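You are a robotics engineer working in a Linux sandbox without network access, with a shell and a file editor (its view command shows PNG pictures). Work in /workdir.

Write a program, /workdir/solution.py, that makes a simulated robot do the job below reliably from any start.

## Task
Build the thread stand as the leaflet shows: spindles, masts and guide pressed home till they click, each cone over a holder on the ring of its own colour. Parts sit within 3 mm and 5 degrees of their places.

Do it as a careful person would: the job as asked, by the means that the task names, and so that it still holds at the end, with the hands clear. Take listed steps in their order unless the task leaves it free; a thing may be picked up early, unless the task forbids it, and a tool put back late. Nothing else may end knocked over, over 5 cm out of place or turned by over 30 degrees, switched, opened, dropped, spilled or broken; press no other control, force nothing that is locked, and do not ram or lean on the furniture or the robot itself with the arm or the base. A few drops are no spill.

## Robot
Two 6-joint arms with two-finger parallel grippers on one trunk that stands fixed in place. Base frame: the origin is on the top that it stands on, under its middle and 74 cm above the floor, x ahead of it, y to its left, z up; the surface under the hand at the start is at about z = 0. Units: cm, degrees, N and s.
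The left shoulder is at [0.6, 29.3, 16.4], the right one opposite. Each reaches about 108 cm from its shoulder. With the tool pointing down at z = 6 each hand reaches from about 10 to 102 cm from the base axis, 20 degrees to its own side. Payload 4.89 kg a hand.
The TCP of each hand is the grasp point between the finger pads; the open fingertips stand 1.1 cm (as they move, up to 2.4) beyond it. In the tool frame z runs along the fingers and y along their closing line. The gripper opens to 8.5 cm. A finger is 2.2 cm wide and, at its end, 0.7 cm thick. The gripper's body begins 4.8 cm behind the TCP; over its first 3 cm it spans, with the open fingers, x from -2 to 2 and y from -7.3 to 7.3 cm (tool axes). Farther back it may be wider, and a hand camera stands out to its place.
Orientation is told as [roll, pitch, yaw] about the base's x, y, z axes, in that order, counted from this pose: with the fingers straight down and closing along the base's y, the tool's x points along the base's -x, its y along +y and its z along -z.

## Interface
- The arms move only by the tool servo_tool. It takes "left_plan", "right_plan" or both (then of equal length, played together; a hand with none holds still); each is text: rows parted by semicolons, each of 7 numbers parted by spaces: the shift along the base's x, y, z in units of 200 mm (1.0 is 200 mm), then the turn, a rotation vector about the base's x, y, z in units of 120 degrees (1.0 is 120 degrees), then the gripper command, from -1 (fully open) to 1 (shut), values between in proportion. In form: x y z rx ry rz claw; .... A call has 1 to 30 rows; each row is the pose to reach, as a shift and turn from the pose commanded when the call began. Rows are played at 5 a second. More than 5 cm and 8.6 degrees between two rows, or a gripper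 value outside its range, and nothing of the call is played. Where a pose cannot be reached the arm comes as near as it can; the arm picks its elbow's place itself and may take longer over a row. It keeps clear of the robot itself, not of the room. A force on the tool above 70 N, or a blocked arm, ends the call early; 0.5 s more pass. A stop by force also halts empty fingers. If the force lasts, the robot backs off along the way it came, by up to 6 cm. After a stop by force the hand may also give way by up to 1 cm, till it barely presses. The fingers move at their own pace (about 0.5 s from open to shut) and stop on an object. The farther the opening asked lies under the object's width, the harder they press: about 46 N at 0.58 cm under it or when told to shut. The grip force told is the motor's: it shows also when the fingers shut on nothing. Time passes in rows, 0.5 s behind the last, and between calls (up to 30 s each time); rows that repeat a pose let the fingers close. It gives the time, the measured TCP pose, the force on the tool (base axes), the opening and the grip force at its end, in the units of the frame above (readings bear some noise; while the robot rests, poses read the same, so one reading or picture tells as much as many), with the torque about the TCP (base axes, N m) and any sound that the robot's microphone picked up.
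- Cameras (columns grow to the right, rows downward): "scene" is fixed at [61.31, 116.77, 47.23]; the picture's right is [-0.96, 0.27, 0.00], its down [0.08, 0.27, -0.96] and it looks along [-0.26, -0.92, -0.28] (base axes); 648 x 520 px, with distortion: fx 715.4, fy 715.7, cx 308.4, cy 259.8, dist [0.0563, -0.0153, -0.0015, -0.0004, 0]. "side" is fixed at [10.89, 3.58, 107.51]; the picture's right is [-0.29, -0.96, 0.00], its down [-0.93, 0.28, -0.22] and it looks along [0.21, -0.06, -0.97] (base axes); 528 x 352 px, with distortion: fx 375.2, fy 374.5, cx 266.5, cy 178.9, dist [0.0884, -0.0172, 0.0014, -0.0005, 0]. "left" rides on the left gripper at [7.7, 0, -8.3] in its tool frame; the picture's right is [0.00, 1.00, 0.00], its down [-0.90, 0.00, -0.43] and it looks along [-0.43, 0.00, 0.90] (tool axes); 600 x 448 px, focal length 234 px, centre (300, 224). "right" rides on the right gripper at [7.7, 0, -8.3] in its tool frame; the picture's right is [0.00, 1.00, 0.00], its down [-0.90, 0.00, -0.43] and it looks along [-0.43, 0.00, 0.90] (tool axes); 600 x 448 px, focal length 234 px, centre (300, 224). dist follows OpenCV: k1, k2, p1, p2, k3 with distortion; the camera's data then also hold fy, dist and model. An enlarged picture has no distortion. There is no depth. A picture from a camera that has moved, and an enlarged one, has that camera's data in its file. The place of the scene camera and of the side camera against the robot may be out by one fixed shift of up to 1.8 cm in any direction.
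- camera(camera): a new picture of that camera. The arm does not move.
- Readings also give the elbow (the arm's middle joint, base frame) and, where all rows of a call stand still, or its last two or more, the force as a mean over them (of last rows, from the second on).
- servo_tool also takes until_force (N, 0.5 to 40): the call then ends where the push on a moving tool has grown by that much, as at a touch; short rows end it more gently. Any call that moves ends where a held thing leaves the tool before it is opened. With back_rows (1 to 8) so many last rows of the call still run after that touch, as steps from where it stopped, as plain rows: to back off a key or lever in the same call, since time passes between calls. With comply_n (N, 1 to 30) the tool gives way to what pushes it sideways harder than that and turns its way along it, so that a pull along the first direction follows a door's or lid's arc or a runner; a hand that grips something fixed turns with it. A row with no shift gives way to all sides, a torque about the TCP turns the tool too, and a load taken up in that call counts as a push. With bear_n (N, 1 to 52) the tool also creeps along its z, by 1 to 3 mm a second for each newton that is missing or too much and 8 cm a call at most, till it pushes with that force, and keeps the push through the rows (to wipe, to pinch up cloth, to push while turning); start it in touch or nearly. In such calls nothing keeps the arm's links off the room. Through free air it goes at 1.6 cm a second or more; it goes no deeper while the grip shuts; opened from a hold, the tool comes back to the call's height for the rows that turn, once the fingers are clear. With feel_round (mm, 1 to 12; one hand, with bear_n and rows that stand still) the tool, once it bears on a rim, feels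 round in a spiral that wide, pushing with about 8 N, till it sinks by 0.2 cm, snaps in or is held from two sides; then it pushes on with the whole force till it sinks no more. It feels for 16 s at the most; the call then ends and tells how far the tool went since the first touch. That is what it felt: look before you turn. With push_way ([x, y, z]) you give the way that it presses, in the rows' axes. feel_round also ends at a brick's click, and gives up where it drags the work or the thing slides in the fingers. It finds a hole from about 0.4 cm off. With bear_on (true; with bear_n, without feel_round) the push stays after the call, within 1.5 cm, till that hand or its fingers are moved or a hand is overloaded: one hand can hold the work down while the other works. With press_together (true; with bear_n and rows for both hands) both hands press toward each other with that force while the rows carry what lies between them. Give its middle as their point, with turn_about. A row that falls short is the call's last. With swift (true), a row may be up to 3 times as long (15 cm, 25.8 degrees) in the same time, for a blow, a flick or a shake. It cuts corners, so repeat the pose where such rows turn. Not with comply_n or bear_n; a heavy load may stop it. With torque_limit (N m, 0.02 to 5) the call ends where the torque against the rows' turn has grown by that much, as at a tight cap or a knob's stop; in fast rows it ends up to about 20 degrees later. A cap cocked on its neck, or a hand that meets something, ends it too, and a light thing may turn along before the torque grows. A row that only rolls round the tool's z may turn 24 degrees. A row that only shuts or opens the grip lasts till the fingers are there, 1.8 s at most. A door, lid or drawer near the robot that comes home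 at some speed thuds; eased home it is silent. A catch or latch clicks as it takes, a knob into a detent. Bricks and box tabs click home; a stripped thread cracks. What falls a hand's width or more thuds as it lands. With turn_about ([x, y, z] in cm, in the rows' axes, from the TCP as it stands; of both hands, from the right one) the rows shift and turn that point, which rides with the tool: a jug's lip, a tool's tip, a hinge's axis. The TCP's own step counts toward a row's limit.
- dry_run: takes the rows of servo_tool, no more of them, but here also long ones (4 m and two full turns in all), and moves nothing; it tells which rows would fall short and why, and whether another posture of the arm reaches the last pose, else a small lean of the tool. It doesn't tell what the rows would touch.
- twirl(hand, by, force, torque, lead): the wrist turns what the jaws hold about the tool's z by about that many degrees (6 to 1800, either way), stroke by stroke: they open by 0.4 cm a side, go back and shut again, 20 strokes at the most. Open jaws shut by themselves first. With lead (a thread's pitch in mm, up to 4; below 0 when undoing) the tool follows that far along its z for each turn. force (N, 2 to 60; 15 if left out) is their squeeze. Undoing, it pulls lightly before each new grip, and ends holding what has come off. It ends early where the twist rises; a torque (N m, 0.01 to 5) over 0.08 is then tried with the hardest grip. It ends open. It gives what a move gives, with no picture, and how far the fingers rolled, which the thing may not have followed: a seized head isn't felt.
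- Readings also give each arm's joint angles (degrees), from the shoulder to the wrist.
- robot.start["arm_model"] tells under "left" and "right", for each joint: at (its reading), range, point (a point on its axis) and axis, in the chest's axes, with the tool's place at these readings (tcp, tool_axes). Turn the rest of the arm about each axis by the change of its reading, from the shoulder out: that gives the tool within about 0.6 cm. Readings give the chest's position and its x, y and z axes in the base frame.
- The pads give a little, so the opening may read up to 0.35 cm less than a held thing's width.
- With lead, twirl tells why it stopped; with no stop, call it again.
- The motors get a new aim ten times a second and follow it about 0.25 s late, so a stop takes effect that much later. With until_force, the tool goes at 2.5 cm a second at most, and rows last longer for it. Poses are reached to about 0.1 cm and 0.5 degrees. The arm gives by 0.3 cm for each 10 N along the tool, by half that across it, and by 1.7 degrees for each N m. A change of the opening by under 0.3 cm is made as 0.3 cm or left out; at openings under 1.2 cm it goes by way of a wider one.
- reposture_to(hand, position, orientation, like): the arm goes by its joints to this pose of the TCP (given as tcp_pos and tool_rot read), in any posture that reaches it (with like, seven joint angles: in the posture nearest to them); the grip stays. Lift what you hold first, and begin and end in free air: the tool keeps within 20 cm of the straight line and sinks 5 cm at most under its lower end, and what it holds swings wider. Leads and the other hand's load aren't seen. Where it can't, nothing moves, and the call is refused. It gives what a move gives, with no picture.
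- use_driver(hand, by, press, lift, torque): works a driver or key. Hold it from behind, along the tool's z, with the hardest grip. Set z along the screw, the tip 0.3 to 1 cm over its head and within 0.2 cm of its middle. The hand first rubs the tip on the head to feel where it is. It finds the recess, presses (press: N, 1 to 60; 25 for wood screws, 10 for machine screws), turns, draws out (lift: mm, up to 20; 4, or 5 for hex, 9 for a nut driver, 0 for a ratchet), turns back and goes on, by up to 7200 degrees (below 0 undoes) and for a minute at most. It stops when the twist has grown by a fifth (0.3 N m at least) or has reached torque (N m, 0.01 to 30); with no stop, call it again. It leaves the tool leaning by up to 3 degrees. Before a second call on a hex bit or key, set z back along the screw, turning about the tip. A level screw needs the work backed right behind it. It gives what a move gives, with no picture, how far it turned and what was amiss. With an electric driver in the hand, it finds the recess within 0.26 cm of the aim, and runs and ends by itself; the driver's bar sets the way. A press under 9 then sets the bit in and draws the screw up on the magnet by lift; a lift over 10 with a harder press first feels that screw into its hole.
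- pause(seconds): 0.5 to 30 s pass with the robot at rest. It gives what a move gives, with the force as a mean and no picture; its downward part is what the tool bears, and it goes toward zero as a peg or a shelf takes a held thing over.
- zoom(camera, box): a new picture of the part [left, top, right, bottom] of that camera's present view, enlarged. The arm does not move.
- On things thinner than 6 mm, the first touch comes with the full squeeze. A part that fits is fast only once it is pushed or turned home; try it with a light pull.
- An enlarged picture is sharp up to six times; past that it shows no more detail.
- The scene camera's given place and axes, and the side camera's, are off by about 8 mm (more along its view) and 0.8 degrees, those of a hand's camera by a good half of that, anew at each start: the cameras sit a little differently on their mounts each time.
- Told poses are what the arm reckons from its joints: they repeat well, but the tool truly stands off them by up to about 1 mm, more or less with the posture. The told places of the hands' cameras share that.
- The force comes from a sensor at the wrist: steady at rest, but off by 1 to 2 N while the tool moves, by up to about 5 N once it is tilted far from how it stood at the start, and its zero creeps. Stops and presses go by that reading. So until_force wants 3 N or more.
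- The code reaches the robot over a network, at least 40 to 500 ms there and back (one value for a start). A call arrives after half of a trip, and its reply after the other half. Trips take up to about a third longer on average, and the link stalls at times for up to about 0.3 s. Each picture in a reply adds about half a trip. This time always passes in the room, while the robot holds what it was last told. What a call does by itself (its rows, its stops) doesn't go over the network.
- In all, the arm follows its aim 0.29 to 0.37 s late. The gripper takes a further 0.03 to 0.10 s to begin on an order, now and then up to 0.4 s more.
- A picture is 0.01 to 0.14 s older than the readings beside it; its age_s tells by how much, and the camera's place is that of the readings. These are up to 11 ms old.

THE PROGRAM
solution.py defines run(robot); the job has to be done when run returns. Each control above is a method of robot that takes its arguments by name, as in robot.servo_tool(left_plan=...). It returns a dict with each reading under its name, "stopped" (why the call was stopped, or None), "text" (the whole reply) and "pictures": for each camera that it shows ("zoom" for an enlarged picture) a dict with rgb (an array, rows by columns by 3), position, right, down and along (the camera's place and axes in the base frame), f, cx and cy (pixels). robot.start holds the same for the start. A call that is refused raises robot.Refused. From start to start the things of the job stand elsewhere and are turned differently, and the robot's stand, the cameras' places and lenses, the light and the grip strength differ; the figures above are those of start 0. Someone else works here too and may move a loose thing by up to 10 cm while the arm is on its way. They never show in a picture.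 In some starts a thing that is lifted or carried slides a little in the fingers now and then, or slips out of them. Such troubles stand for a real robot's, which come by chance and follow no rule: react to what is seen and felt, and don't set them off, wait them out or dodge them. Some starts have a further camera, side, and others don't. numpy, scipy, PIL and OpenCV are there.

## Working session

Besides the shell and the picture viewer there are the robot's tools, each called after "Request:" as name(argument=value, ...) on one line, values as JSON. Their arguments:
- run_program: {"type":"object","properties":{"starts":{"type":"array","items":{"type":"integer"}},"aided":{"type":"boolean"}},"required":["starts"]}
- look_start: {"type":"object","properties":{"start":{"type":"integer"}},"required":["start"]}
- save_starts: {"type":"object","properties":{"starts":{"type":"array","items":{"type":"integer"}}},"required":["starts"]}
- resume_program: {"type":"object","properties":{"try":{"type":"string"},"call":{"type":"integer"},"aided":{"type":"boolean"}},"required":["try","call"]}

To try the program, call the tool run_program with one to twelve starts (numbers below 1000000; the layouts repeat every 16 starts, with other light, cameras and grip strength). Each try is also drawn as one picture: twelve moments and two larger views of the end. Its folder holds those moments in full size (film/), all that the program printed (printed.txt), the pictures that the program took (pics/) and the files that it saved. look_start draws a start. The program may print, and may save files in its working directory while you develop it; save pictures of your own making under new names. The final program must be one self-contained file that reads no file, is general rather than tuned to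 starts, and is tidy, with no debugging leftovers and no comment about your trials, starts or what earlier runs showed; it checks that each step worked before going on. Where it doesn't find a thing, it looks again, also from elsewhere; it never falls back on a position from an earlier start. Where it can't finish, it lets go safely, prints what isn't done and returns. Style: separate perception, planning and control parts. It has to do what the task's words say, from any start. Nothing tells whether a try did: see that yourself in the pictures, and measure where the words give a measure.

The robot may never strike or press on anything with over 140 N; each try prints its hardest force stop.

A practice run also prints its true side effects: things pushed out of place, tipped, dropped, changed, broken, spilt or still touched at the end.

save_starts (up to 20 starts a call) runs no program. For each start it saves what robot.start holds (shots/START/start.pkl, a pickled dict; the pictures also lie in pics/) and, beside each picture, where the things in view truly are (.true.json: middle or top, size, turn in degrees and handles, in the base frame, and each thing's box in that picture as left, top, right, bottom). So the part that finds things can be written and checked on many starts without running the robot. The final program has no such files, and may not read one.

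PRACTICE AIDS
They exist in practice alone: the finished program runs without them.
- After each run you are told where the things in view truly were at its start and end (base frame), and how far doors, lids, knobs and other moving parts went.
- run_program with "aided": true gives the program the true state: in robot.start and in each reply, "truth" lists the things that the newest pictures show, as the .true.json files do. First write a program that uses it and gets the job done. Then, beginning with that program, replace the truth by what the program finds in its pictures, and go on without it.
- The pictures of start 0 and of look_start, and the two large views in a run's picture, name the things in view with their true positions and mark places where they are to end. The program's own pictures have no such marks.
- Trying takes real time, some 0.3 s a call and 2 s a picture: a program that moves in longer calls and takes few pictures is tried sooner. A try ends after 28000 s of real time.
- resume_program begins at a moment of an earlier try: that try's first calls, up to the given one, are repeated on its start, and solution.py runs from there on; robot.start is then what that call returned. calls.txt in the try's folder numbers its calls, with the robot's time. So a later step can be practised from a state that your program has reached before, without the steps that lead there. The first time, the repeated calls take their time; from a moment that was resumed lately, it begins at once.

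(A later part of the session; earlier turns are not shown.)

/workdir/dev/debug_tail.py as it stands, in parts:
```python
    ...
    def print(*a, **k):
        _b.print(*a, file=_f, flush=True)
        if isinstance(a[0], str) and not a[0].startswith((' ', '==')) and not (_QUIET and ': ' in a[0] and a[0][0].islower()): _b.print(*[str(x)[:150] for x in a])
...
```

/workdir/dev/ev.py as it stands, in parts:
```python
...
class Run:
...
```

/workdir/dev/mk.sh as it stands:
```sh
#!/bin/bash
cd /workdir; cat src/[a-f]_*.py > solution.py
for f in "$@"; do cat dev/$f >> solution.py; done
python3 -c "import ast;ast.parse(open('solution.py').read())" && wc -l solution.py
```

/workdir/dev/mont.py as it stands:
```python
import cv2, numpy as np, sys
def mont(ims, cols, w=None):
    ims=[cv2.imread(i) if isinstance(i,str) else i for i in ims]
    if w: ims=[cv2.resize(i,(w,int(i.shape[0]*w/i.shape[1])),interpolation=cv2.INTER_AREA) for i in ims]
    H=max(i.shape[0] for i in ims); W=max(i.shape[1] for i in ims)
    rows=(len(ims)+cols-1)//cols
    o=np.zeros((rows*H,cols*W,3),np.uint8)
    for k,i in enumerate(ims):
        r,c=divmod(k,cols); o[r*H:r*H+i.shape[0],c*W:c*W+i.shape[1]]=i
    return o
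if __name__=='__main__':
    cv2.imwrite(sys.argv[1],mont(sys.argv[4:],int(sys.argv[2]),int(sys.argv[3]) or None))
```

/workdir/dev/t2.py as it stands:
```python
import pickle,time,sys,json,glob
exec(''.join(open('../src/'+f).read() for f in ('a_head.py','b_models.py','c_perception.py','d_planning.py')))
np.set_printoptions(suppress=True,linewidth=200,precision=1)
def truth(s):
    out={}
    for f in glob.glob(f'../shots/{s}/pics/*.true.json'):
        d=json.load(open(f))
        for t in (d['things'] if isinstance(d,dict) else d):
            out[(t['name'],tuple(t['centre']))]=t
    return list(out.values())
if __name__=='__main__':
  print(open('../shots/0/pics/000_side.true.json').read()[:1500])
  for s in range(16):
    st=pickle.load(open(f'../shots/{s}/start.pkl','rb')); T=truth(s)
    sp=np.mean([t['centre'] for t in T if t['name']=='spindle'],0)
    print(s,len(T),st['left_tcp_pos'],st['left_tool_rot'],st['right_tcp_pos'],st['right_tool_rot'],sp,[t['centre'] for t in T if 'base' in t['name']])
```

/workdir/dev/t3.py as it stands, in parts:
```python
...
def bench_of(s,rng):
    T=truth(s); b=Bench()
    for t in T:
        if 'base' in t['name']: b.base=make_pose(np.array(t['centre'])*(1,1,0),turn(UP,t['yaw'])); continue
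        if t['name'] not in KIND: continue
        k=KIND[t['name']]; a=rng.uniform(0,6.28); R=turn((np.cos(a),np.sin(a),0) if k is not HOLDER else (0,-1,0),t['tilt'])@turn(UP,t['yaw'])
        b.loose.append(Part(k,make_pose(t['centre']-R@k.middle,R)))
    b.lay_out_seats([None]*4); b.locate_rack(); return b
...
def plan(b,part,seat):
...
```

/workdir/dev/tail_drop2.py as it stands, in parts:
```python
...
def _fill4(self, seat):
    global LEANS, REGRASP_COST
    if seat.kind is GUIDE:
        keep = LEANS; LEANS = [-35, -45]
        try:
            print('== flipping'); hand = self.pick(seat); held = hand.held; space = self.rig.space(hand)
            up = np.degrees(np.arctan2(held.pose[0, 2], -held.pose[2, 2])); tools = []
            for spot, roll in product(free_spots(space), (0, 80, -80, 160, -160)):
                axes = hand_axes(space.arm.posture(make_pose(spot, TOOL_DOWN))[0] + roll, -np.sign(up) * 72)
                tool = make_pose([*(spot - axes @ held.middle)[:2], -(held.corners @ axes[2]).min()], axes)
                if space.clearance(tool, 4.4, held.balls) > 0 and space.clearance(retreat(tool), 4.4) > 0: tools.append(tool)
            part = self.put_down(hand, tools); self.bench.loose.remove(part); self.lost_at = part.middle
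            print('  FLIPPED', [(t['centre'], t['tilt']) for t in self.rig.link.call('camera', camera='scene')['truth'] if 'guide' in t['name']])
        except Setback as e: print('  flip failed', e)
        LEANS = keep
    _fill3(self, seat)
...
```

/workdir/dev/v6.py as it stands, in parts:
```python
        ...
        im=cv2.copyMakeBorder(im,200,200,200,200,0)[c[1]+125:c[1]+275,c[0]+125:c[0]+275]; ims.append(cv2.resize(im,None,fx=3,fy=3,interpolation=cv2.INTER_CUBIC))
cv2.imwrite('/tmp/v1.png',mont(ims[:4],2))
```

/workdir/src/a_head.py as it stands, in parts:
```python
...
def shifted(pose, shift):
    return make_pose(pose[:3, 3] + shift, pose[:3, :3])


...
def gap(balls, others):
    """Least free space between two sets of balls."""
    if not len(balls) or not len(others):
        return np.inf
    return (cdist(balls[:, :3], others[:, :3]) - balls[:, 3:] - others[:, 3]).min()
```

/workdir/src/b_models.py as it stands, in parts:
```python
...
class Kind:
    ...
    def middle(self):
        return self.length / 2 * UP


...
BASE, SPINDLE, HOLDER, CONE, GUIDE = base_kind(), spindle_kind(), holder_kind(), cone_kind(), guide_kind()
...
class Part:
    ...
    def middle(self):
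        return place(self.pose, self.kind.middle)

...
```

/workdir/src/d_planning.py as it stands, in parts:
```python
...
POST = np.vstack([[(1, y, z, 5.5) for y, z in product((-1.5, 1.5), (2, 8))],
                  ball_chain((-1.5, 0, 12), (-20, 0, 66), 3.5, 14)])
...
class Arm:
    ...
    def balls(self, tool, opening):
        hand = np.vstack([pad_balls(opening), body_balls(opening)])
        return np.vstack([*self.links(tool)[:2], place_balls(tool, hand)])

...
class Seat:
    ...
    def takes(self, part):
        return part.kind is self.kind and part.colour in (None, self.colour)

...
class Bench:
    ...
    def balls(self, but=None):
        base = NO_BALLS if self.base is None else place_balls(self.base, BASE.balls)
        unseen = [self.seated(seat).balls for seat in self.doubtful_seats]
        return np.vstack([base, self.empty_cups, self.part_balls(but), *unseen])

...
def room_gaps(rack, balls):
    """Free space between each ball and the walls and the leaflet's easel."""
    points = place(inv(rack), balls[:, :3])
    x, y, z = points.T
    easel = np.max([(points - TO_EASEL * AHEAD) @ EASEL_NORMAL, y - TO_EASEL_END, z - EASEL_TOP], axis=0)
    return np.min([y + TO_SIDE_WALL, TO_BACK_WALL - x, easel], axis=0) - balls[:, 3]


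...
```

```bash
cd /workdir/dev; sleep 200; cat /tmp/t3.txt | cut -c1-200 | tail -40; pgrep -f t3.py; cat t3.py | head -60
```

```text
0 Grip(height=1.3, width=3.2, play=2.0, askew=False)  cone holder [ 18.8 -41.6   2.2] side -1 cost 77 [ -25.7   24.5    3.8   35.2  -18.1 -157.5]
0 time 6; 1 Grip(height=1.3, width=3.2, play=2.0, askew=False)  cone holder [ 18.5 -31.6   2.3] side -1 cost 61 [  20.2   20.5    4.1   14.2  -18.4 -165.7]
1 Grip(height=1.4, width=2.4, play=2.0, askew=False)  guide [11.4 26.9  1.6] side 1 cost 38 [-36.5  22.7   4.   22.8  10.5 156.7]
1 time 5; 2 time 6; 3 Grip(height=1.3, width=3.2, play=2.0, askew=False)  cone holder [ 18.6 -34.8   2.2] side -1 cost 57 [   7.    19.6    4.1   16.6  -18.3 -155.5]
3 Grip(height=1.4, width=2.4, play=2.0, askew=False)  guide [21.1 37.8  2.4] side 1 cost 39 [ 18.   22.3   4.8  22.6  11.1 155.2]
3 time 8; 4 Grip(height=1.3, width=3.2, play=2.0, askew=False)  cone holder [  7.9 -27.1   1.8] side -1 cost 38 [ 53.5  25.9   3.7  32.3 -14.3  21.3]
4 time 7; 5 time 5; 6 Grip(height=1.3, width=3.2, play=2.0, askew=False)  cone holder [ 17.5 -31.7   2.2] side -1 cost 55 [  10.    20.2    4.1   18.3  -12.1 -167.2]
6 Grip(height=1.3, width=3.2, play=2.0, askew=False)  cone holder [ 20.4 -39.9   2.6] side -1 cost 37 [ -14.1   20.3    4.6   17.   -18.6 -133.7]
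6 Grip(height=1.4, width=2.4, play=2.0, askew=False)  guide [19.7 28.3  2.2] side 1 cost 44 [-19.1  23.7   4.5  15.7  10.8   0.9]
6 time 5; 7 Grip(height=1.3, width=3.2, play=2.0, askew=False)  cone holder [  3.6 -18.6   1.8] side -1 cost 36 [61.9 33.6  3.7 35.  -0.6  0.9]
7 Grip(height=1.3, width=3.2, play=2.0, askew=False)  cone holder [  0.1 -28.    1.8] side -1 cost 55 [74.7 28.9  3.6 44.2 -9.4  9.5]
7 time 5; 8 Grip(height=1.3, width=3.2, play=2.0, askew=False)  cone holder [ 18.5 -41.9   2.2] side -1 cost 73 [-28.   28.3   3.5  48.6 -17.9  16.4]
8 time 5; 9 Grip(height=1.3, width=3.2, play=2.0, askew=False)  cone holder [ 16.8 -32.3   1.8] side -1 cost 35 [  18.6   20.4    3.8   17.5  -18.1 -135.4]
9 Grip(height=1.4, width=2.4, play=2.0, askew=False)  guide [19.6 33.7  2.4] side 1 cost 38 [ -1.1  22.7   4.8  21.8  12.5 151.5]
9 time 3; 10 Grip(height=1.4, width=2.4, play=2.0, askew=False)  guide [19.4 25.6  2.2] side 1 cost 37 [ -23.4   20.3    4.5    4.2    7.6 -160.2]
10 time 3; 11 Grip(height=1.3, width=3.2, play=2.0, askew=False)  cone holder [ 17.7 -36.    1.8] side -1 cost 46 [   6.1   23.4    3.7   28.9  -20.6 -147.5]
11 time 5; 12 time 4; 13 Grip(height=1.3, width=3.2, play=2.0, askew=False)  cone holder [ 18.8 -32.1   2.2] side -1 cost 53 [   3.1   20.4    4.1   18.    -9.8 -167.3]
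13 time 5; 14 time 5; 15 time 4; 
from t2 import *
KIND={'spindle':SPINDLE,'cone holder':HOLDER,'thread cone':CONE,'thick mast':THICK_MAST,'thin mast':THIN_MAST,'thread guide':GUIDE}
def bench_of(s,rng):
    T=truth(s); b=Bench()
    for t in T:
        if 'base' in t['name']: b.base=make_pose(np.array(t['centre'])*(1,1,0),turn(UP,t['yaw'])); continue
        if t['name'] not in KIND: continue
        k=KIND[t['name']]; a=rng.uniform(0,6.28); R=turn((np.cos(a),np.sin(a),0) if k is not HOLDER else (0,-1,0),t['tilt'])@turn(UP,t['yaw'])
        b.loose.append(Part(k,make_pose(t['centre']-R@k.middle,R)))
    b.lay_out_seats([None]*4); b.locate_rack(); return b
ARMS=[Arm(1),Arm(-1)]
def plan(b,part,seat):
    park={a:next(p for p in watch_poses(a,b.base) if Space(a,b.balls(),NO_BALLS,b.rack).clearance(p,8.5)>0) for a in ARMS}
    best=(np.inf,None,None,ARMS[0],None)
    for f,a in product((grasp_options,askew_options),sorted(ARMS,key=lambda a:-a.side*part.middle[1])):
        if f is askew_options and best[2] and not best[2].askew: break
        o=ARMS[a is ARMS[0]]
        sp=Space(a,b.balls(part),o.balls(park[o],8.5),b.rack); r=best_grasp(sp,park[a],part,f(sp,part,b.seated(seat),best[0]),[])
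        if r: best=(*r,a,sp)
    c,t,g,a,sp=best
    if t is None: return c,t,a,None,g
    ih=inv(t)@part.pose; K=part.kind
    r=any(sp.route(shifted(t,LIFT*UP),over_seat(K,x),(g.width,)*2,place_balls(ih,K.balls)) for _,x in seatings(sp,b.seated(seat),ih,g.gape))
    if g.askew or not r: r=0 if any(sp.route(shifted(t,LIFT*UP),shifted(x,LIFT*UP),(g.width,)*2,place_balls(ih,K.balls)) for x in put_down_poses(sp,replace(part,pose=ih),g.gape)) else None
    return c,t,a,r,g
if __name__=='__main__':
  for s in map(int,sys.argv[1:]) if sys.argv[1:] else range(16):
    rng=np.random.default_rng(s); b=bench_of(s,rng); t0=time.time()
    for seat in b.seats:
        part=next(p for p in b.loose if seat.takes(p)); c,t,a,r,g=plan(b,part,seat)
        if not r or c>35 or g is not part.kind.grips[0]: print(s,g,'FAIL' if not r else '',part.kind.name,part.middle,'side',a.side,'cost %.0f'%c,t is not None and a.posture(t))
        b.loose.remove(part); seat.filled=True
    print(s,'time %.0f'%(time.time()-t0),end='; ')
```

```bash
cd /workdir/dev; cat > t10.py <<'E'
from t3 import *
n=bad=reg=0
for s in range(int(sys.argv[1]),16,2):
    rng=np.random.default_rng(s); b=bench_of(s,rng)
    for seat in b.seats:
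        part=next(p for p in b.loose if seat.takes(p))
        if part.kind in (HOLDER,CONE,GUIDE):
            home=part.pose
            for k in range(4):
                for _ in range(50):
                    a=rng.uniform(0,6.28); part.pose=shifted(home,rng.uniform(6,10)*np.array([np.cos(a),np.sin(a),0]))
                    cols=np.array([(6,42*y,z,7.6) for y in(-1,1) for z in (1,6)])
                    if gap(part.balls,np.vstack([b.balls(part),POST,cols]))>2 and room_gaps(b.rack,part.balls).min()>2 and part.middle[0]>0: break
                else: continue
                c,t,a,r,g=plan(b,part,seat); n+=1
                if not r: print(s,part.kind.name,part.middle,'cost %.0f'%c,r,g,flush=True); bad+=r is None; reg+=r==0
            part.pose=home
        b.loose.remove(part); seat.filled=True
print(n,bad,reg)
E
for i in 0 1; do nohup python3 t10.py $i > /tmp/t10_$i.txt 2>&1 & done
cat > tail_flip.py <<'E'


# ---------------- a flipped guide, for practice ----------------
_SEED = 11
E
sed -n '/^_fill3 = /,$p' tail_drop2.py | sed 's/(0, 80, -80, 160, -160)/sorted(range(-160, 161, 40), key=abs)/' >> tail_flip.py; cd ..; dev/mk.sh debug_tail.py tail_drop.py tail_flip.py
```

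```text
2206 solution.py
```

Request:
run_program(starts=[56,57,58,59,60,61,62,63], aided=true)

```text
start 56: the program ran to its end; ended at 1796 s after 1315 calls; force stops 0; side effects: none; picture: runs/016_start56/film.png
truly, at the start (base frame, cm): thread stand base middle [30.4, -0.6, 1.8], turned -82.0 degrees; cone holder middle [18.5, -41.9, 2.2], turned 41.0 degrees; thread cone middle [46.6, 4.0, 5.1], turned -64.0 degrees; cone holder middle [24.1, -27.7, 2.6], turned -10.0 degrees; thread cone middle [33.4, 17.8, 5.9], turned 81.0 degrees; cone holder middle [17.5, -27.4, 1.8], turned -129.0 degrees; thread cone middle [47.2, 40.0, 5.9], turned -8.0 degrees; cone holder middle [28.3, -37.9, 2.6], turned 110.0 degrees; thread cone middle [38.6, 27.6, 5.9], turned -35.0 degrees; spindle middle [34.5, -19.6, 4.9], turned 90.0 degrees; spindle middle [34.5, -26.2, 4.9], turned 90.0 degrees; spindle middle [34.5, -32.8, 4.9], turned 90.0 degrees; spindle middle [34.5, -39.4, 4.9], turned 90.0 degrees; thick mast middle [44.0, -24.0, 7.0], turned -90.0 degrees; thin mast middle [44.0, -35.0, 6.7], turned -90.0 degrees; thread guide middle [21.9, 33.0, 2.4], turned 35.0 degrees
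truly, at the end (base frame, cm): thread stand base middle [30.4, -0.6, 1.8], turned -82.0 degrees; cone holder middle [27.5, -59.8, 1.6], turned 12.0 degrees; thread cone middle [24.8, 3.6, 6.5], turned -18.0 degrees; cone holder middle [34.5, 4.9, 4.4], turned -7.0 degrees; thread cone middle [28.2, 2.7, 11.9], turned 153.0 degrees; cone holder middle [26.4, -6.0, 4.4], turned 162.0 degrees; thread cone middle [47.2, 40.0, 5.9], turned -8.0 degrees; cone holder middle [24.9, 3.5, 4.4], turned 88.0 degrees; thread cone middle [34.6, 5.0, 6.5], turned -33.0 degrees; spindle middle [34.4, 4.9, 5.5], turned 107.0 degrees; spindle middle [24.9, 3.5, 5.5], turned 85.0 degrees; spindle middle [26.3, -6.0, 5.5], turned 50.0 degrees; spindle middle [35.8, -4.6, 5.5], turned 42.0 degrees; thick mast middle [30.4, -0.6, 7.6], turned -171.0 degrees; thin mast middle [30.4, -0.6, 17.3], turned -171.0 degrees; thread guide middle [30.4, -0.6, 23.4], turned -81.0 degrees
FAILED cone holder on the blue ring the cone holder on the blue ring could not be set
FAILED cone on the yellow ring a cone is nowhere to be seen
The thread stand is built.
VERDICT filled 12/15 worst 0.21 bad []
END calls 1314 t 1795.4 real 2636

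start 57: the program ran to its end; ended at 1350 s after 941 calls; force stops 0; side effects: none; picture: runs/016_start57/film.png
truly, at the start (base frame, cm): thread stand base middle [25.8, -1.0, 1.8], turned -172.0 degrees; cone holder middle [20.5, -16.5, 2.6], turned 148.0 degrees; thread cone middle [41.7, 17.8, 5.9], turned 49.0 degrees; cone holder middle [28.5, -30.8, 2.6], turned -132.0 degrees; thread cone middle [45.5, 43.8, 5.9], turned -151.0 degrees; cone holder middle [16.8, -32.3, 1.8], turned 111.0 degrees; thread cone middle [35.0, 43.0, 5.9], turned 75.0 degrees; cone holder middle [28.0, -37.5, 2.6], turned 48.0 degrees; thread cone middle [34.1, 28.6, 5.9], turned 8.0 degrees; spindle middle [34.5, -19.6, 4.9], turned 90.0 degrees; spindle middle [34.5, -26.2, 4.9], turned 90.0 degrees; spindle middle [34.5, -32.8, 4.9], turned 90.0 degrees; spindle middle [34.5, -39.4, 4.9], turned 90.0 degrees; thick mast middle [44.0, -24.0, 7.0], turned -90.0 degrees; thin mast middle [44.0, -35.0, 6.7], turned -90.0 degrees; thread guide middle [19.6, 33.7, 2.4], turned 58.0 degrees
truly, at the end (base frame, cm): thread stand base middle [25.8, -1.0, 1.8], turned -172.0 degrees; cone holder middle [29.9, 4.5, 4.4], turned 112.0 degrees; thread cone middle [29.9, 4.6, 6.5], turned 13.0 degrees; cone holder middle [20.3, 3.1, 4.4], turned -94.0 degrees; thread cone middle [20.4, 3.1, 6.5], turned -178.0 degrees; cone holder middle [31.2, -4.9, 4.4], turned 87.0 degrees; thread cone middle [21.7, -6.3, 6.5], turned 90.0 degrees; cone holder middle [21.7, -6.4, 4.4], turned 44.0 degrees; thread cone middle [31.3, -5.0, 6.5], turned -1.0 degrees; spindle middle [21.8, -6.4, 5.5], turned 35.0 degrees; spindle middle [29.9, 4.5, 5.5], turned 85.0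 degrees; spindle middle [31.3, -5.0, 5.5], turned -83.0 degrees; spindle middle [20.4, 3.1, 5.5], turned 101.0 degrees; thick mast middle [25.8, -1.0, 7.6], turned -82.0 degrees; thin mast middle [25.8, -1.0, 17.3], turned -82.0 degrees; thread guide middle [25.8, -1.0, 23.4], turned 8.0 degrees
The thread stand is built.
VERDICT filled 15/15 worst 0.17 bad []
END calls 940 t 1349.7 real 2109

start 58: the program ran to its end; ended at 1358 s after 818 calls; force stops 0; side effects: stand cone green was dropped, not set down; stand cone blue was dropped, not set down; stand cone red was dropped, not set down; picture: runs/016_start58/film.png
truly, at the start (base frame, cm): thread stand base middle [27.1, 0.5, 1.8], turned -1.0 degrees; cone holder middle [29.2, -15.2, 2.6], turned -57.0 degrees; thread cone middle [36.0, 18.5, 5.9], turned 90.0 degrees; cone holder middle [17.4, -30.9, 1.8], turned -107.0 degrees; thread cone middle [32.5, 33.3, 5.9], turned 44.0 degrees; cone holder middle [24.6, -27.4, 2.6], turned -109.0 degrees; thread cone middle [41.5, 35.1, 5.9], turned 90.0 degrees; cone holder middle [30.5, -40.3, 2.6], turned 99.0 degrees; thread cone middle [44.5, 23.8, 5.9], turned 90.0 degrees; spindle middle [34.5, -19.6, 4.9], turned 90.0 degrees; spindle middle [34.5, -26.2, 4.9], turned 90.0 degrees; spindle middle [34.5, -32.8, 4.9], turned 90.0 degrees; spindle middle [34.5, -39.4, 4.9], turned 90.0 degrees; thick mast middle [44.0, -24.0, 7.0], turned -90.0 degrees; thin mast middle [44.0, -35.0, 6.7], turned -90.0 degrees; thread guide middle [19.4, 25.6, 2.2], turned -5.0 degrees
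truly, at the end (base frame, cm): thread stand base middle [27.1, 0.5, 1.8], turned -1.0 degrees; cone holder middle [31.9, 5.3, 4.4], turned -78.0 degrees; thread cone middle [22.2, -4.3, 6.5], turned 134.0 degrees; cone holder middle [31.8, -4.3, 4.4], turned 114.0 degrees; thread cone middle [31.8, -4.4, 6.5], turned 12.0 degrees; cone holder middle [22.2, -4.2, 4.4], turned -115.0 degrees; thread cone middle [31.8, 5.2, 6.5], turned 68.0 degrees; cone holder middle [22.4, 5.4, 4.4], turned 160.0 degrees; thread cone middle [22.4, 5.4, 6.5], turned -178.0 degrees; spindle middle [32.0, 5.2, 5.5], turned 105.0 degrees; spindle middle [22.4, 5.4, 5.5], turned 89.0 degrees; spindle middle [22.2, -4.2, 5.5], turned 83.0 degrees; spindle middle [31.8, -4.4, 5.5], turned -173.0 degrees; thick mast middle [27.1, 0.5, 7.6], turned -90.0 degrees; thin mast middle [27.1, 0.5, 17.3], turned -90.0 degrees; thread guide middle [27.1, 0.5, 23.4], turned 179.0 degrees
The thread stand is built.
VERDICT filled 15/15 worst 0.20 bad []
END calls 817 t 1357.9 real 1896

start 59: the program ran to its end; ended at 1627 s after 926 calls; force stops 0; side effects: none; picture: runs/016_start59/film.png
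truly, at the start (base frame, cm): thread stand base middle [27.2, -10.7, 1.8], turned 38.0 degrees; cone holder middle [22.0, -30.0, 2.6], turned 104.0 degrees; thread cone middle [47.7, 0.4, 5.4], turned 76.0 degrees; cone holder middle [17.7, -36.0, 1.8], turned -151.0 degrees; thread cone middle [35.7, 17.3, 5.9], turned 92.0 degrees; cone holder middle [29.8, -39.1, 2.6], turned -25.0 degrees; thread cone middle [45.3, 14.2, 5.9], turned 32.0 degrees; cone holder middle [28.8, -49.3, 2.6], turned -46.0 degrees; thread cone middle [37.1, 35.4, 5.6], turned 102.0 degrees; spindle middle [34.5, -29.6, 4.9], turned 90.0 degrees; spindle middle [34.5, -36.2, 4.9], turned 90.0 degrees; spindle middle [34.5, -42.8, 4.9], turned 90.0 degrees; spindle middle [34.5, -49.4, 4.9], turned 90.0 degrees; thick mast middle [44.0, -34.0, 7.0], turned -90.0 degrees; thin mast middle [44.0, -45.0, 6.7], turned -90.0 degrees; thread guide middle [17.4, 21.8, 1.6], turned -135.0 degrees
truly, at the end (base frame, cm): thread stand base middle [27.2, -10.7, 1.8], turned 38.0 degrees; cone holder middle [20.5, -9.9, 4.4], turned 62.0 degrees; thread cone middle [26.4, -17.4, 6.5], turned 40.0 degrees; thread cone middle [34.0, -11.5, 6.5], turned -129.0 degrees; cone holder middle [34.0, -11.5, 4.4], turned -116.0 degrees; thread cone middle [27.9, -4.1, 6.5], turned 96.0 degrees; cone holder middle [28.0, -4.0, 4.4], turned -14.0 degrees; thread cone middle [20.5, -10.0, 6.5], turned 123.0 degrees; spindle middle [28.0, -3.9, 5.5], turned 83.0 degrees; spindle middle [20.5, -9.9, 5.5], turned 102.0 degrees; spindle middle [33.9, -11.5, 5.5], turned 119.0 degrees; spindle middle [26.4, -17.4, 5.5], turned -83.0 degrees; thick mast middle [27.2, -10.7, 7.6], turned 40.0 degrees; thin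 mast middle [27.2, -10.7, 17.3], turned -52.0 degrees; thread guide middle [36.0, 20.0, 2.4], turned 165.0 degrees; parts board middle [36.0, -39.5, 1.2], turned -90.0 degrees
FAILED guide the guide could not be set
The thread stand is built.
VERDICT filled 14/15 worst 0.19 bad ['cone holder on the red ring 9.55 0']
END calls 925 t 1626.5 real 3115

start 60: the program ran to its end; ended at 1851 s after 1279 calls; force stops 0; side effects: stand cone green was dropped, not set down; stand cone blue was dropped, not set down; stand cone red was dropped, not set down; picture: runs/016_start60/film.png
truly, at the start (base frame, cm): thread stand base middle [38.9, 1.8, 1.8], turned 1.0 degrees; cone holder middle [30.0, -14.7, 2.2], turned 162.0 degrees; thread cone middle [42.4, 17.5, 5.9], turned 121.0 degrees; cone holder middle [28.4, -27.5, 2.6], turned -142.0 degrees; thread cone middle [32.5, 36.1, 5.9], turned 175.0 degrees; cone holder middle [26.0, -34.5, 2.6], turned -136.0 degrees; thread cone middle [47.8, 28.3, 5.9], turned -156.0 degrees; cone holder middle [23.7, -17.2, 2.6], turned -174.0 degrees; thread cone middle [52.8, 37.2, 5.6], turned 95.0 degrees; spindle middle [33.7, -21.0, 4.9], turned 90.0 degrees; spindle middle [33.7, -27.6, 4.9], turned 90.0 degrees; spindle middle [33.6, -34.2, 4.9], turned 90.0 degrees; spindle middle [33.6, -40.8, 4.9], turned 90.0 degrees; thick mast middle [43.2, -25.5, 7.0], turned -90.0 degrees; thin mast middle [43.1, -36.5, 6.7], turned -90.0 degrees; thread guide middle [20.1, 31.5, 2.4], turned -135.0 degrees
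truly, at the end (base frame, cm): thread stand base middle [38.8, 1.8, 1.8], turned 1.0 degrees; cone holder middle [34.0, 6.5, 4.4], turned 99.0 degrees; thread cone middle [34.1, -3.2, 6.5], turned -26.0 degrees; cone holder middle [25.3, -31.1, 2.4], turned 162.0 degrees; thread cone middle [32.2, 36.4, 5.9], turned 175.0 degrees; cone holder middle [34.1, -3.1, 4.4], turned 105.0 degrees; thread cone middle [43.6, 6.6, 6.5], turned -136.0 degrees; cone holder middle [43.6, 6.6, 4.4], turned 155.0 degrees; thread cone middle [34.0, 6.5, 6.5], turned 101.0 degrees; spindle middle [43.5, 6.7, 5.5], turned 112.0 degrees; spindle middle [33.9, 6.5, 5.5], turned 91.0 degrees; spindle middle [34.1, -3.1, 5.5], turned 73.0 degrees; spindle middle [43.6, -32.3, 1.2], turned 146.0 degrees; thick mast middle [38.8, 1.8, 7.6], turned -178.0 degrees; thin mast middle [38.8, 1.8, 17.3], turned 2.0 degrees; thread guide middle [24.9, -17.5, 2.4], turned -131.0 degrees
FAILED spindle on the yellow ring the spindle on the yellow ring could not be set
FAILED guide the guide could not be set
The thread stand is built.
VERDICT filled 11/15 worst 0.14 bad []
END calls 1278 t 1851.0 real 2753

start 61: the program ran to its end; ended at 1373 s after 899 calls; force stops 0; side effects: none; picture: runs/016_start61/film.png
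truly, at the start (base frame, cm): thread stand base middle [29.2, 0.1, 1.8], turned 28.0 degrees; cone holder middle [18.8, -18.2, 2.2], turned -88.0 degrees; thread cone middle [46.8, 7.8, 5.1], turned -55.0 degrees; cone holder middle [18.8, -32.1, 2.2], turned 64.0 degrees; thread cone middle [43.0, 35.4, 5.9], turned -152.0 degrees; cone holder middle [28.2, -33.4, 2.6], turned 117.0 degrees; thread cone middle [39.8, 24.5, 5.9], turned 118.0 degrees; cone holder middle [30.7, -27.5, 2.6], turned 3.0 degrees; thread cone middle [53.8, 37.6, 5.6], turned -60.0 degrees; spindle middle [34.5, -19.6, 4.9], turned 90.0 degrees; spindle middle [34.5, -26.2, 4.9], turned 90.0 degrees; spindle middle [34.5, -32.8, 4.9], turned 90.0 degrees; spindle middle [34.5, -39.4, 4.9], turned 90.0 degrees; thick mast middle [44.0, -24.0, 7.0], turned -90.0 degrees; thin mast middle [44.0, -35.0, 6.7], turned -90.0 degrees; thread guide middle [14.2, 23.8, 1.6], turned 114.0 degrees
truly, at the end (base frame, cm): thread stand base middle [29.2, 0.1, 1.8], turned 28.0 degrees; cone holder middle [22.8, 2.2, 4.4], turned -101.0 degrees; thread cone middle [27.2, -6.4, 6.5], turned 17.0 degrees; cone holder middle [14.6, -33.7, 1.6], turned 108.0 degrees; thread cone middle [43.0, 35.4, 5.9], turned -152.0 degrees; cone holder middle [27.2, -6.3, 4.4], turned -148.0 degrees; thread cone middle [31.3, 6.6, 6.5], turned 161.0 degrees; cone holder middle [31.3, 6.6, 4.4], turned -31.0 degrees; thread cone middle [22.7, 2.2, 6.5], turned -61.0 degrees; spindle middle [31.3, 6.6, 5.5], turned -157.0 degrees; spindle middle [22.8, 2.2, 5.5], turned 90.0 degrees; spindle middle [35.7, -1.9, 5.5], turned -166.0 degrees; spindle middle [27.2, -6.4, 5.5], turned 122.0 degrees; thick mast middle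 [29.2, 0.1, 7.6], turned 117.0 degrees; thin mast middle [29.2, 0.1, 17.3], turned -62.0 degrees; thread guide middle [29.2, 0.1, 23.4], turned 27.0 degrees
FAILED cone holder on the yellow ring the cone holder on the yellow ring could not be set
The thread stand is built.
VERDICT filled 13/15 worst 0.11 bad []
END calls 898 t 1372.7 real 2090

start 62: the program ran to its end; ended at 1665 s after 1360 calls; force stops 0; side effects: stand cone green was dropped, not set down; stand cone red was dropped, not set down; stand cone blue was dropped, not set down; picture: runs/016_start62/film.png
truly, at the start (base frame, cm): thread stand base middle [35.5, -2.3, 1.8], turned 13.0 degrees; cone holder middle [14.0, -12.4, 1.8], turned 87.0 degrees; thread cone middle [39.8, 11.8, 5.6], turned 101.0 degrees; cone holder middle [17.6, -25.2, 1.8], turned 177.0 degrees; thread cone middle [46.7, 42.1, 5.9], turned 72.0 degrees; cone holder middle [20.6, -31.6, 2.6], turned 147.0 degrees; thread cone middle [41.8, 32.5, 5.9], turned -13.0 degrees; cone holder middle [16.4, -18.5, 1.8], turned -165.0 degrees; thread cone middle [53.3, 30.2, 5.6], turned -9.0 degrees; spindle middle [34.5, -19.6, 4.9], turned 90.0 degrees; spindle middle [34.5, -26.2, 4.9], turned 90.0 degrees; spindle middle [34.5, -32.8, 4.9], turned 90.0 degrees; spindle middle [34.5, -39.4, 4.9], turned 90.0 degrees; thick mast middle [44.0, -24.0, 7.0], turned -90.0 degrees; thin mast middle [44.0, -35.0, 6.7], turned -90.0 degrees; thread guide middle [28.3, 30.0, 2.4], turned -5.0 degrees
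truly, at the end (base frame, cm): thread stand base middle [35.4, -2.3, 1.8], turned 13.0 degrees; cone holder middle [39.0, 3.5, 4.4], turned 59.0 degrees; thread cone middle [31.8, -8.0, 6.5], turned -14.0 degrees; cone holder middle [31.9, -8.1, 4.4], turned 101.0 degrees; thread cone middle [46.7, 42.1, 5.9], turned 72.0 degrees; cone holder middle [20.8, -31.7, 2.6], turned 146.0 degrees; thread cone middle [39.0, 3.5, 6.5], turned 50.0 degrees; cone holder middle [29.6, 1.4, 4.4], turned 54.0 degrees; thread cone middle [29.6, 1.4, 6.5], turned -13.0 degrees; spindle middle [39.0, 3.5, 5.5], turned -173.0 degrees; spindle middle [29.7, 1.3, 5.5], turned 89.0 degrees; spindle middle [31.8, -8.0, 5.5], turned -41.0 degrees; spindle middle [42.6, -33.4, 1.2], turned 128.0 degrees; thick mast middle [35.4, -2.3, 7.6], turned -167.0 degrees; thin mast middle [35.4, -2.3, 17.3], turned 12.0 degrees; thread guide middle [35.4, -2.3, 23.4], turned -77.0 degrees
FAILED spindle on the yellow ring the spindle on the yellow ring could not be set
The thread stand is built.
VERDICT filled 12/15 worst 0.11 bad []
END calls 1359 t 1664.4 real 2773

start 63: the program ran to its end; ended at 1414 s after 1122 calls; force stops 0; side effects: none; picture: runs/016_start63/film.png
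truly, at the start (base frame, cm): thread stand base middle [35.5, -14.2, 1.8], turned -179.0 degrees; cone holder middle [26.4, -50.5, 2.6], turned 156.0 degrees; thread cone middle [35.9, 2.9, 5.9], turned 48.0 degrees; cone holder middle [21.8, -43.5, 2.6], turned -180.0 degrees; thread cone middle [33.2, 21.6, 5.9], turned -158.0 degrees; cone holder middle [29.2, -43.9, 2.6], turned 57.0 degrees; thread cone middle [36.4, 33.8, 5.6], turned -171.0 degrees; cone holder middle [8.8, -22.3, 1.8], turned 159.0 degrees; thread cone middle [40.7, 11.6, 5.9], turned 95.0 degrees; spindle middle [34.5, -29.6, 4.9], turned 90.0 degrees; spindle middle [34.5, -36.2, 4.9], turned 90.0 degrees; spindle middle [34.5, -42.8, 4.9], turned 90.0 degrees; spindle middle [34.5, -49.4, 4.9], turned 90.0 degrees; thick mast middle [44.0, -34.0, 7.0], turned -90.0 degrees; thin mast middle [44.0, -45.0, 6.7], turned -90.0 degrees; thread guide middle [14.3, 19.3, 1.6], turned 36.0 degrees
truly, at the end (base frame, cm): thread stand base middle [35.4, -14.2, 1.8], turned -179.0 degrees; cone holder middle [30.7, -19.1, 4.4], turned -65.0 degrees; thread cone middle [40.2, -9.4, 6.5], turned 83.0 degrees; cone holder middle [40.4, -18.9, 4.4], turned -48.0 degrees; thread cone middle [30.5, -9.6, 6.5], turned -134.0 degrees; cone holder middle [40.2, -9.4, 4.4], turned 103.0 degrees; thread cone middle [30.7, -19.1, 6.5], turned 85.0 degrees; cone holder middle [30.6, -9.5, 4.4], turned 79.0 degrees; thread cone middle [40.3, -18.9, 6.5], turned 110.0 degrees; spindle middle [40.2, -9.3, 5.5], turned 89.0 degrees; spindle middle [30.6, -9.5, 5.5], turned 108.0 degrees; spindle middle [40.3, -18.9, 5.5], turned -137.0 degrees; spindle middle [30.7, -19.1, 5.5], turned 139.0 degrees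; thick mast middle [16.7, -19.6, 1.0], turned -58.0 degrees; thin mast middle [44.0, -45.0, 6.7], turned -90.0 degrees; thread guide middle [30.1, 6.3, 2.4], turned -67.0 degrees
FAILED thick mast the thick mast could not be set
The thread stand is built.
VERDICT filled 12/15 worst 0.13 bad []
END calls 1121 t 1414.0 real 2237
```

```bash
cd /workdir; cat /tmp/t10_*.txt | cut -c1-160; for s in 56 59 60 61 62 63; do echo "--- $s"; grep -n "DROP\|^==\|FAILED\|FLIP\|flip\|^[a-z]" runs/016_start$s/log.txt | awk '/==/{buf=""} {buf=buf "\n" $0} /FAILED/{print buf}' | cut -c1-250; done; grep -c DROP runs/016*/log.txt; grep -h "FLIP\|flip f" runs/016*/log.txt
```

```text
0 cone holder [ 15.2 -34.1   2.2] cost inf None None
4 cone holder [  1.7 -30.6   1.8] cost inf None None
288 2 0
288 0 0
--- 56

187:== cone holder on the blue ring  (#377 t=554 real=812)
193:  #390 DROP cone holder from [ 24.47 -42.    12.26] base [30.33 -0.58] -> [('cone holder', [27.5, -59.8, 1.6], 97)]
194:cone holder on the blue ring: it has slipped from the fingers
286:cone holder on the blue ring: it has not been found
391:cone holder on the blue ring: neither hand can get at it
393:cone holder on the blue ring: neither hand can get at it
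395:cone holder on the blue ring: neither hand can get at it
397:cone holder on the blue ring: neither hand can get at it
399:cone holder on the blue ring: neither hand can get at it
401:cone holder on the blue ring: neither hand can get at it
402:FAILED cone holder on the blue ring the cone holder on the blue ring could not be set

522:== cone on the yellow ring  (#943 t=1279 real=1969)
529:  #958 DROP cone from [28.31 -2.95 25.75] base [30.46 -0.59] -> [('thread cone', [28.1, 2.6, 12.0], 81)]
530:cone on the yellow ring: it has slipped from the fingers
583:cone on the yellow ring: it has not been found
634:FAILED cone on the yellow ring a cone is nowhere to be seen
--- 59

369:== guide  (#760 t=1155 real=1707)
381:guide: it had to be put down for another grasp
393:guide: it does not go onto its seat
404:guide: it does not go onto its seat
415:guide: it does not go onto its seat
426:guide: it does not go onto its seat
437:guide: it does not go onto its seat
448:guide: it does not go onto its seat
459:guide: it does not go onto its seat
460:FAILED guide the guide could not be set
--- 60

84:== spindle on the yellow ring  (#190 t=268 real=379)
91:  #204 DROP spindle from [ 41.47 -32.14  23.83] base [38.79  1.71] -> [('spindle', [43.6, -32.3, 1.2], 90)]
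92:spindle on the yellow ring: it has slipped from the fingers
429:spindle on the yellow ring: neither hand can get at it
430:spindle on the yellow ring: neither hand can get at it
431:spindle on the yellow ring: neither hand can get at it
432:spindle on the yellow ring: neither hand can get at it
433:spindle on the yellow ring: neither hand can get at it
434:spindle on the yellow ring: neither hand can get at it
435:spindle on the yellow ring: neither hand can get at it
436:FAILED spindle on the yellow ring the spindle on the yellow ring could not be set

669:== guide  (#1043 t=1380 real=2246)
681:guide: it had to be put down for another grasp
693:guide: it had to be put down for another grasp
705:guide: it had to be put down for another grasp
717:guide: it had to be put down for another grasp
729:guide: it had to be put down for another grasp
742:guide: it had to be put down for another grasp
754:guide: it had to be put down for another grasp
766:guide: it had to be put down for another grasp
767:FAILED guide the guide could not be set
--- 61

354:== cone holder on the yellow ring  (#628 t=889 real=1394)
355:cone holder on the yellow ring: neither hand can get at it
356:cone holder on the yellow ring: neither hand can get at it
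357:cone holder on the yellow ring: neither hand can get at it
358:cone holder on the yellow ring: neither hand can get at it
359:cone holder on the yellow ring: neither hand can get at it
360:cone holder on the yellow ring: neither hand can get at it
361:cone holder on the yellow ring: neither hand can get at it
362:cone holder on the yellow ring: neither hand can get at it
363:FAILED cone holder on the yellow ring the cone holder on the yellow ring could not be set
--- 62

81:== spindle on the yellow ring  (#190 t=258 real=377)
88:  #204 DROP spindle from [ 41.24 -28.99  23.77] base [35.47 -2.27] -> [('spindle', [42.8, -33.4, 1.2], 90)]
89:spindle on the yellow ring: it has slipped from the fingers
502:spindle on the yellow ring: it has not been found
573:spindle on the yellow ring: the fingers met something on the way down
579:spindle on the yellow ring: the fingers shut to 0.0 cm, which is not its width
585:spindle on the yellow ring: the fingers shut to 0.0 cm, which is not its width
589:spindle on the yellow ring: the fingers met something on the way down
595:spindle on the yellow ring: the fingers shut to 0.0 cm, which is not its width
600:spindle on the yellow ring: the fingers shut to 0.0 cm, which is not its width
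601:FAILED spindle on the yellow ring the spindle on the yellow ring could not be set
--- 63

416:== thick mast  (#723 t=899 real=1429)
423:  #738 DROP thick mast from [ 39.51 -20.39  24.35] base [ 35.37 -14.27] -> [('thick mast', [47.2, -27.5, 1.8], 88)]
424:thick mast: it has slipped from the fingers
502:thick mast: it does not go onto its seat
512:thick mast: it does not go onto its seat
520:thick mast: it does not go onto its seat
528:thick mast: it does not go onto its seat
536:thick mast: it does not go onto its seat
544:thick mast: it does not go onto its seat
552:thick mast: it does not go onto its seat
553:FAILED thick mast the thick mast could not be set
runs/016_start56/log.txt:10
runs/016_start57/log.txt:8
runs/016_start58/log.txt:10
runs/016_start59/log.txt:8
runs/016_start60/log.txt:9
runs/016_start61/log.txt:5
runs/016_start62/log.txt:9
runs/016_start63/log.txt:7
  FLIPPED [([44.7, 14.7, 1.6], 0)]
  FLIPPED [([39.9, 19.3, 2.4], 0)]
  FLIPPED [([38.2, 18.6, 2.4], 0)]
  FLIPPED [([37.9, 16.5, 2.4], 180)]
  FLIPPED [([38.3, 25.7, 2.4], 180)]
  FLIPPED [([31.0, 17.3, 2.4], 0)]
  FLIPPED [([30.9, 31.0, 2.4], 0)]
  FLIPPED [([30.1, 6.3, 2.4], 180)]
```

```bash
cd /workdir; f() { sed -n $2,$3p runs/016_start$1/log.txt | grep -v "locate_stand\|sup 0.[0-3]" | cut -c1-220; }; echo 60; f 60 84 430 | tail -32; echo 62; f 62 490 601
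```

```text
60
== spindle on the yellow ring  (#190 t=268 real=379)
  #194 confirm spindle sup [0.87] moved [ 0.03  0.08  0.01  0.11  0.04 -0.55] [ 33.58 -40.83   4.76] tilt 0.1 ERR [-0.02 -0.03 -0.14] true tilt 0 cpu 0.1
    #196 right {'until_force': 6}  [33.61, -40.84, 7.85] F [-0.1, -0.1, 0.1] op 2.82 
  #197 confirm spindle sup [0.88 0.86] moved [-0.    0.    0.02 -0.04 -0.   -2.27] [ 33.58 -40.82   4.78] tilt 0.1 ERR [-0.02 -0.02 -0.12] true tilt 0 cpu 0.1
  #197 grip right (4.8, 2.0, '') posture [-26.71  24.18   7.85   0.1    0.1   -2.79] in hand [ 0.03 -0.    2.37] [ 0.  0. -1.]
    #199 right {'until_force': 25}  [33.61, -40.84, 10.37] F [0.0, -0.3, 0.0] op 0.8 
    #202 right {}  [41.47, -32.14, 23.83] F [0.1, -0.3, 0.0] op 2.11 {'heard': 'thud'}
  #204 DROP spindle from [ 41.47 -32.14  23.83] base [38.79  1.71] -> [('spindle', [43.6, -32.3, 1.2], 90)]
spindle on the yellow ring: it has slipped from the fingers
  #210 recognise spindle/1 at [ 43.71 -32.18   0.77] sup 0.52 [ 43.64 -32.39   1.39] tilt 92.0 ERR [ 0.04 -0.09  0.19] true tilt 90
  #221 recognise spindle/1 at [ 43.5  -32.39   0.77] sup 0.50 [ 43.69 -32.38   1.11] tilt 91.0 ERR [ 0.09 -0.08 -0.09] true tilt 90
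  #238 recognise spindle/1 at [ 43.64 -32.39   1.39] sup 0.52 [ 43.65 -32.46   1.05] tilt 87.3 ERR [ 0.05 -0.16 -0.15] true tilt 90
  #238 triangulate spindle sup [0.49 0.46] [ 43.66 -32.38   1.13] tilt 90.3 ERR [ 0.06 -0.08 -0.07] true tilt 90
  #241 recognise spindle/1 at [ 43.69 -32.38   1.11] sup 0.47 [ 43.64 -32.4    0.98] tilt 86.6 ERR [ 0.04 -0.1  -0.22] true tilt 90
  #241 triangulate spindle sup [0.47 0.39] [ 43.69 -32.37   1.03] tilt 89.6 ERR [ 0.09 -0.07 -0.17] true tilt 90
  #580 recognise spindle/1 at [ 43.94 -31.44   0.77] sup 0.62 [ 43.63 -32.37   0.84] tilt 90.6 ERR [ 0.03 -0.07 -0.36] true tilt 90
  #599 recognise spindle/1 at [ 43.63 -32.37   0.84] sup 0.52 [ 43.63 -32.39   0.99] tilt 86.3 ERR [ 0.03 -0.09 -0.21] true tilt 90
  #599 triangulate spindle sup [0.59 0.37] [ 43.66 -32.4    1.01] tilt 88.0 ERR [ 0.06 -0.1  -0.19] true tilt 90
  #603 triangulate spindle sup [0.61 0.42] [ 43.63 -32.4    0.99] tilt 90.2 ERR [ 0.03 -0.1  -0.21] true tilt 90
spindle on the yellow ring: neither hand can get at it
spindle on the yellow ring: neither hand can get at it
62
spindle on the yellow ring: it has not been found
  #745 recognise spindle/1 at [ 53.56 -58.07   0.77] sup 0.49 [ 54.39 -55.19   2.33] tilt 111.4 ERR [ 11.59 -21.79   1.13] true tilt 90
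  #746 recognise spindle/1 at [ 41.18 -35.79   0.77] sup 0.47 [ 42.02 -32.77   1.73] tilt 80.9 ERR [-0.78  0.63  0.53] true tilt 90
  #765 triangulate spindle sup [0.08 0.24] [ 53.96 -59.1    1.31] tilt 75.9 ERR [ 11.16 -25.7    0.11] true tilt 90
  #768 recognise spindle/1 at [ 42.02 -32.77   1.73] sup 0.40 [ 42.29 -32.99   2.7 ] tilt 69.6 ERR [-0.51  0.41  1.5 ] true tilt 90
  #768 triangulate spindle sup [0.6  0.67] [ 42.54 -33.25   1.23] tilt 87.1 ERR [-0.26  0.15  0.03] true tilt 90
  #774 confirm spindle sup [0.77] moved [-0.08 -0.02  0.09 -2.79  2.54 -5.56] [ 42.77 -33.52   1.05] tilt 90.8 ERR [-0.03 -0.12 -0.15] true tilt 90 cpu 0.2
    #776 right {'until_force': 6} stop [44.17, -31.98, 4.57] F [-0.7, 0.2, 0.6] op 1.66 
spindle on the yellow ring: the fingers met something on the way down
    #777 right {'until_force': 25}  [44.17, -32.02, 7.55] F [-0.8, -0.6, -1.3] op 1.66 
  #782 confirm spindle sup [0.6] moved [-0.06 -0.08  0.11  1.96 -1.04 -0.22] [ 42.72 -33.62   1.31] tilt 88.7 ERR [-0.08 -0.22  0.11] true tilt 90 cpu 0.2
    #784 right {'until_force': 6} stop [40.81, -35.73, 4.36] F [-0.9, -0.4, 0.6] op 1.66 
  #786 confirm spindle sup [0.65 0.51] moved [ 0.01  0.01 -0.02  0.52  0.54  0.2 ] [ 42.72 -33.6    1.29] tilt 88.7 ERR [-0.08 -0.2   0.09] true tilt 90 cpu 0.5
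  #786 grip right (0.0, 0.8, '') posture [-26.43  25.97   4.45  -5.97  18.6   72.14] in hand [2.26 0.03 2.66] [-0.95  0.    0.31]
spindle on the yellow ring: the fingers shut to 0.0 cm, which is not its width
    #789 right {'until_force': 25}  [40.84, -35.72, 7.41] F [-0.1, -0.1, -0.7] op 1.58 
  #794 confirm spindle sup [0.53] moved [ 0.11  0.2  -0.04  2.45 -0.95 -0.56] [ 42.85 -33.44   1.42] tilt 86.3 ERR [ 0.05 -0.04  0.22] true tilt 90 cpu 0.2
    #796 right {'until_force': 6} stop [40.88, -35.52, 4.36] F [-1.1, -0.1, 0.0] op 1.58 
  #798 confirm spindle sup [0.57 0.52] moved [-0.01 -0.01 -0.01  0.83 -0.01  0.16] [ 42.84 -33.45   1.45] tilt 85.7 ERR [ 0.04 -0.05  0.25] true tilt 90 cpu 0.3
  #798 grip right (0.0, 0.8, '') posture [ -27.39   25.66    4.46   -5.95   20.39 -107.43] in hand [-2.39  0.    2.64] [ 0.96 -0.    0.29]
spindle on the yellow ring: the fingers shut to 0.0 cm, which is not its width
    #801 right {'until_force': 25}  [40.89, -35.51, 7.43] F [-0.2, 0.2, -0.3] op 1.58 
  #806 confirm spindle sup [0.63] moved [ 0.03 -0.04 -0.1  -4.55 -0.59  0.6 ] [ 42.83 -33.44   1.14] tilt 88.6 ERR [ 0.03 -0.04 -0.06] true tilt 90 cpu 0.2
    #808 right {'until_force': 6} stop [44.28, -31.93, 4.56] F [-0.8, 0.3, 0.7] op 1.58 
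spindle on the yellow ring: the fingers met something on the way down
    #809 right {'until_force': 25}  [44.27, -31.93, 7.56] F [-0.7, -0.3, -0.9] op 1.58 
  #816 confirm spindle sup [0.54] moved [ 0.1   0.   -0.33  1.56 -0.66 -0.24] [ 42.94 -33.45   0.93] tilt 87.0 ERR [ 0.14 -0.05 -0.27] true tilt 90 cpu 0.2
    #818 right {'until_force': 6} stop [40.67, -35.33, 3.46] F [-1.0, -0.9, 0.0] op 2.99 
  #820 confirm spindle sup [0.57 0.53] moved [ 0.    0.06 -0.39  1.72 -1.73 -0.28] [ 42.95 -33.41   0.71] tilt 84.5 ERR [ 0.15 -0.01 -0.49] true tilt 90 cpu 0.5
  #820 grip right (0.0, 2.2, 'ASKEW') posture [ -14.16   25.89    3.56  -14.55    3.72 -151.21] in hand [-1.56  0.71  3.  ] [ 0.85 -0.52  0.09]
spindle on the yellow ring: the fingers shut to 0.0 cm, which is not its width
  #829 confirm spindle sup [0.52] moved [ 0.08 -0.05  0.12 -1.08  1.6  -4.75] [ 43.27 -33.7    0.7 ] tilt 86.4 ERR [ 0.37 -0.   -0.5 ] true tilt 90 cpu 0.2
    #831 right {'until_force': 6} stop [40.8, -35.35, 3.44] F [-0.8, -0.6, 0.2] op 2.99 
  #833 confirm spindle sup [0.51 0.48] moved [-0.37 -0.02  0.47 -0.64  1.75 -0.95] [ 42.95 -33.78   1.05] tilt 88.2 ERR [ 0.05 -0.08 -0.15] true tilt 90 cpu 0.3
  #833 grip right (0.0, 2.2, 'ASKEW') posture [-14.    26.09   3.57 -14.48   3.41  28.65] in hand [ 1.79 -0.64  2.34] [-0.88  0.44  0.16]
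spindle on the yellow ring: the fingers shut to 0.0 cm, which is not its width
FAILED spindle on the yellow ring the spindle on the yellow ring could not be set
```

```bash
cd /workdir/dev; cat > v8.py <<'E'
from ev import *
ims=[]
for st,ns in ((60,(210,238,580)),(62,(768,774,786,798,820,833))):
    r=Run(16,st)
    for n in ns:
        im=cv2.imread(r.files[n]); cv2.putText(im,'%d %d'%(st,n),(5,25),0,.8,(0,255,255),2); ims.append(im)
cv2.imwrite('/tmp/v1.png',mont(ims,3))
E
python3 v8.py
```

```text
(no output)
```

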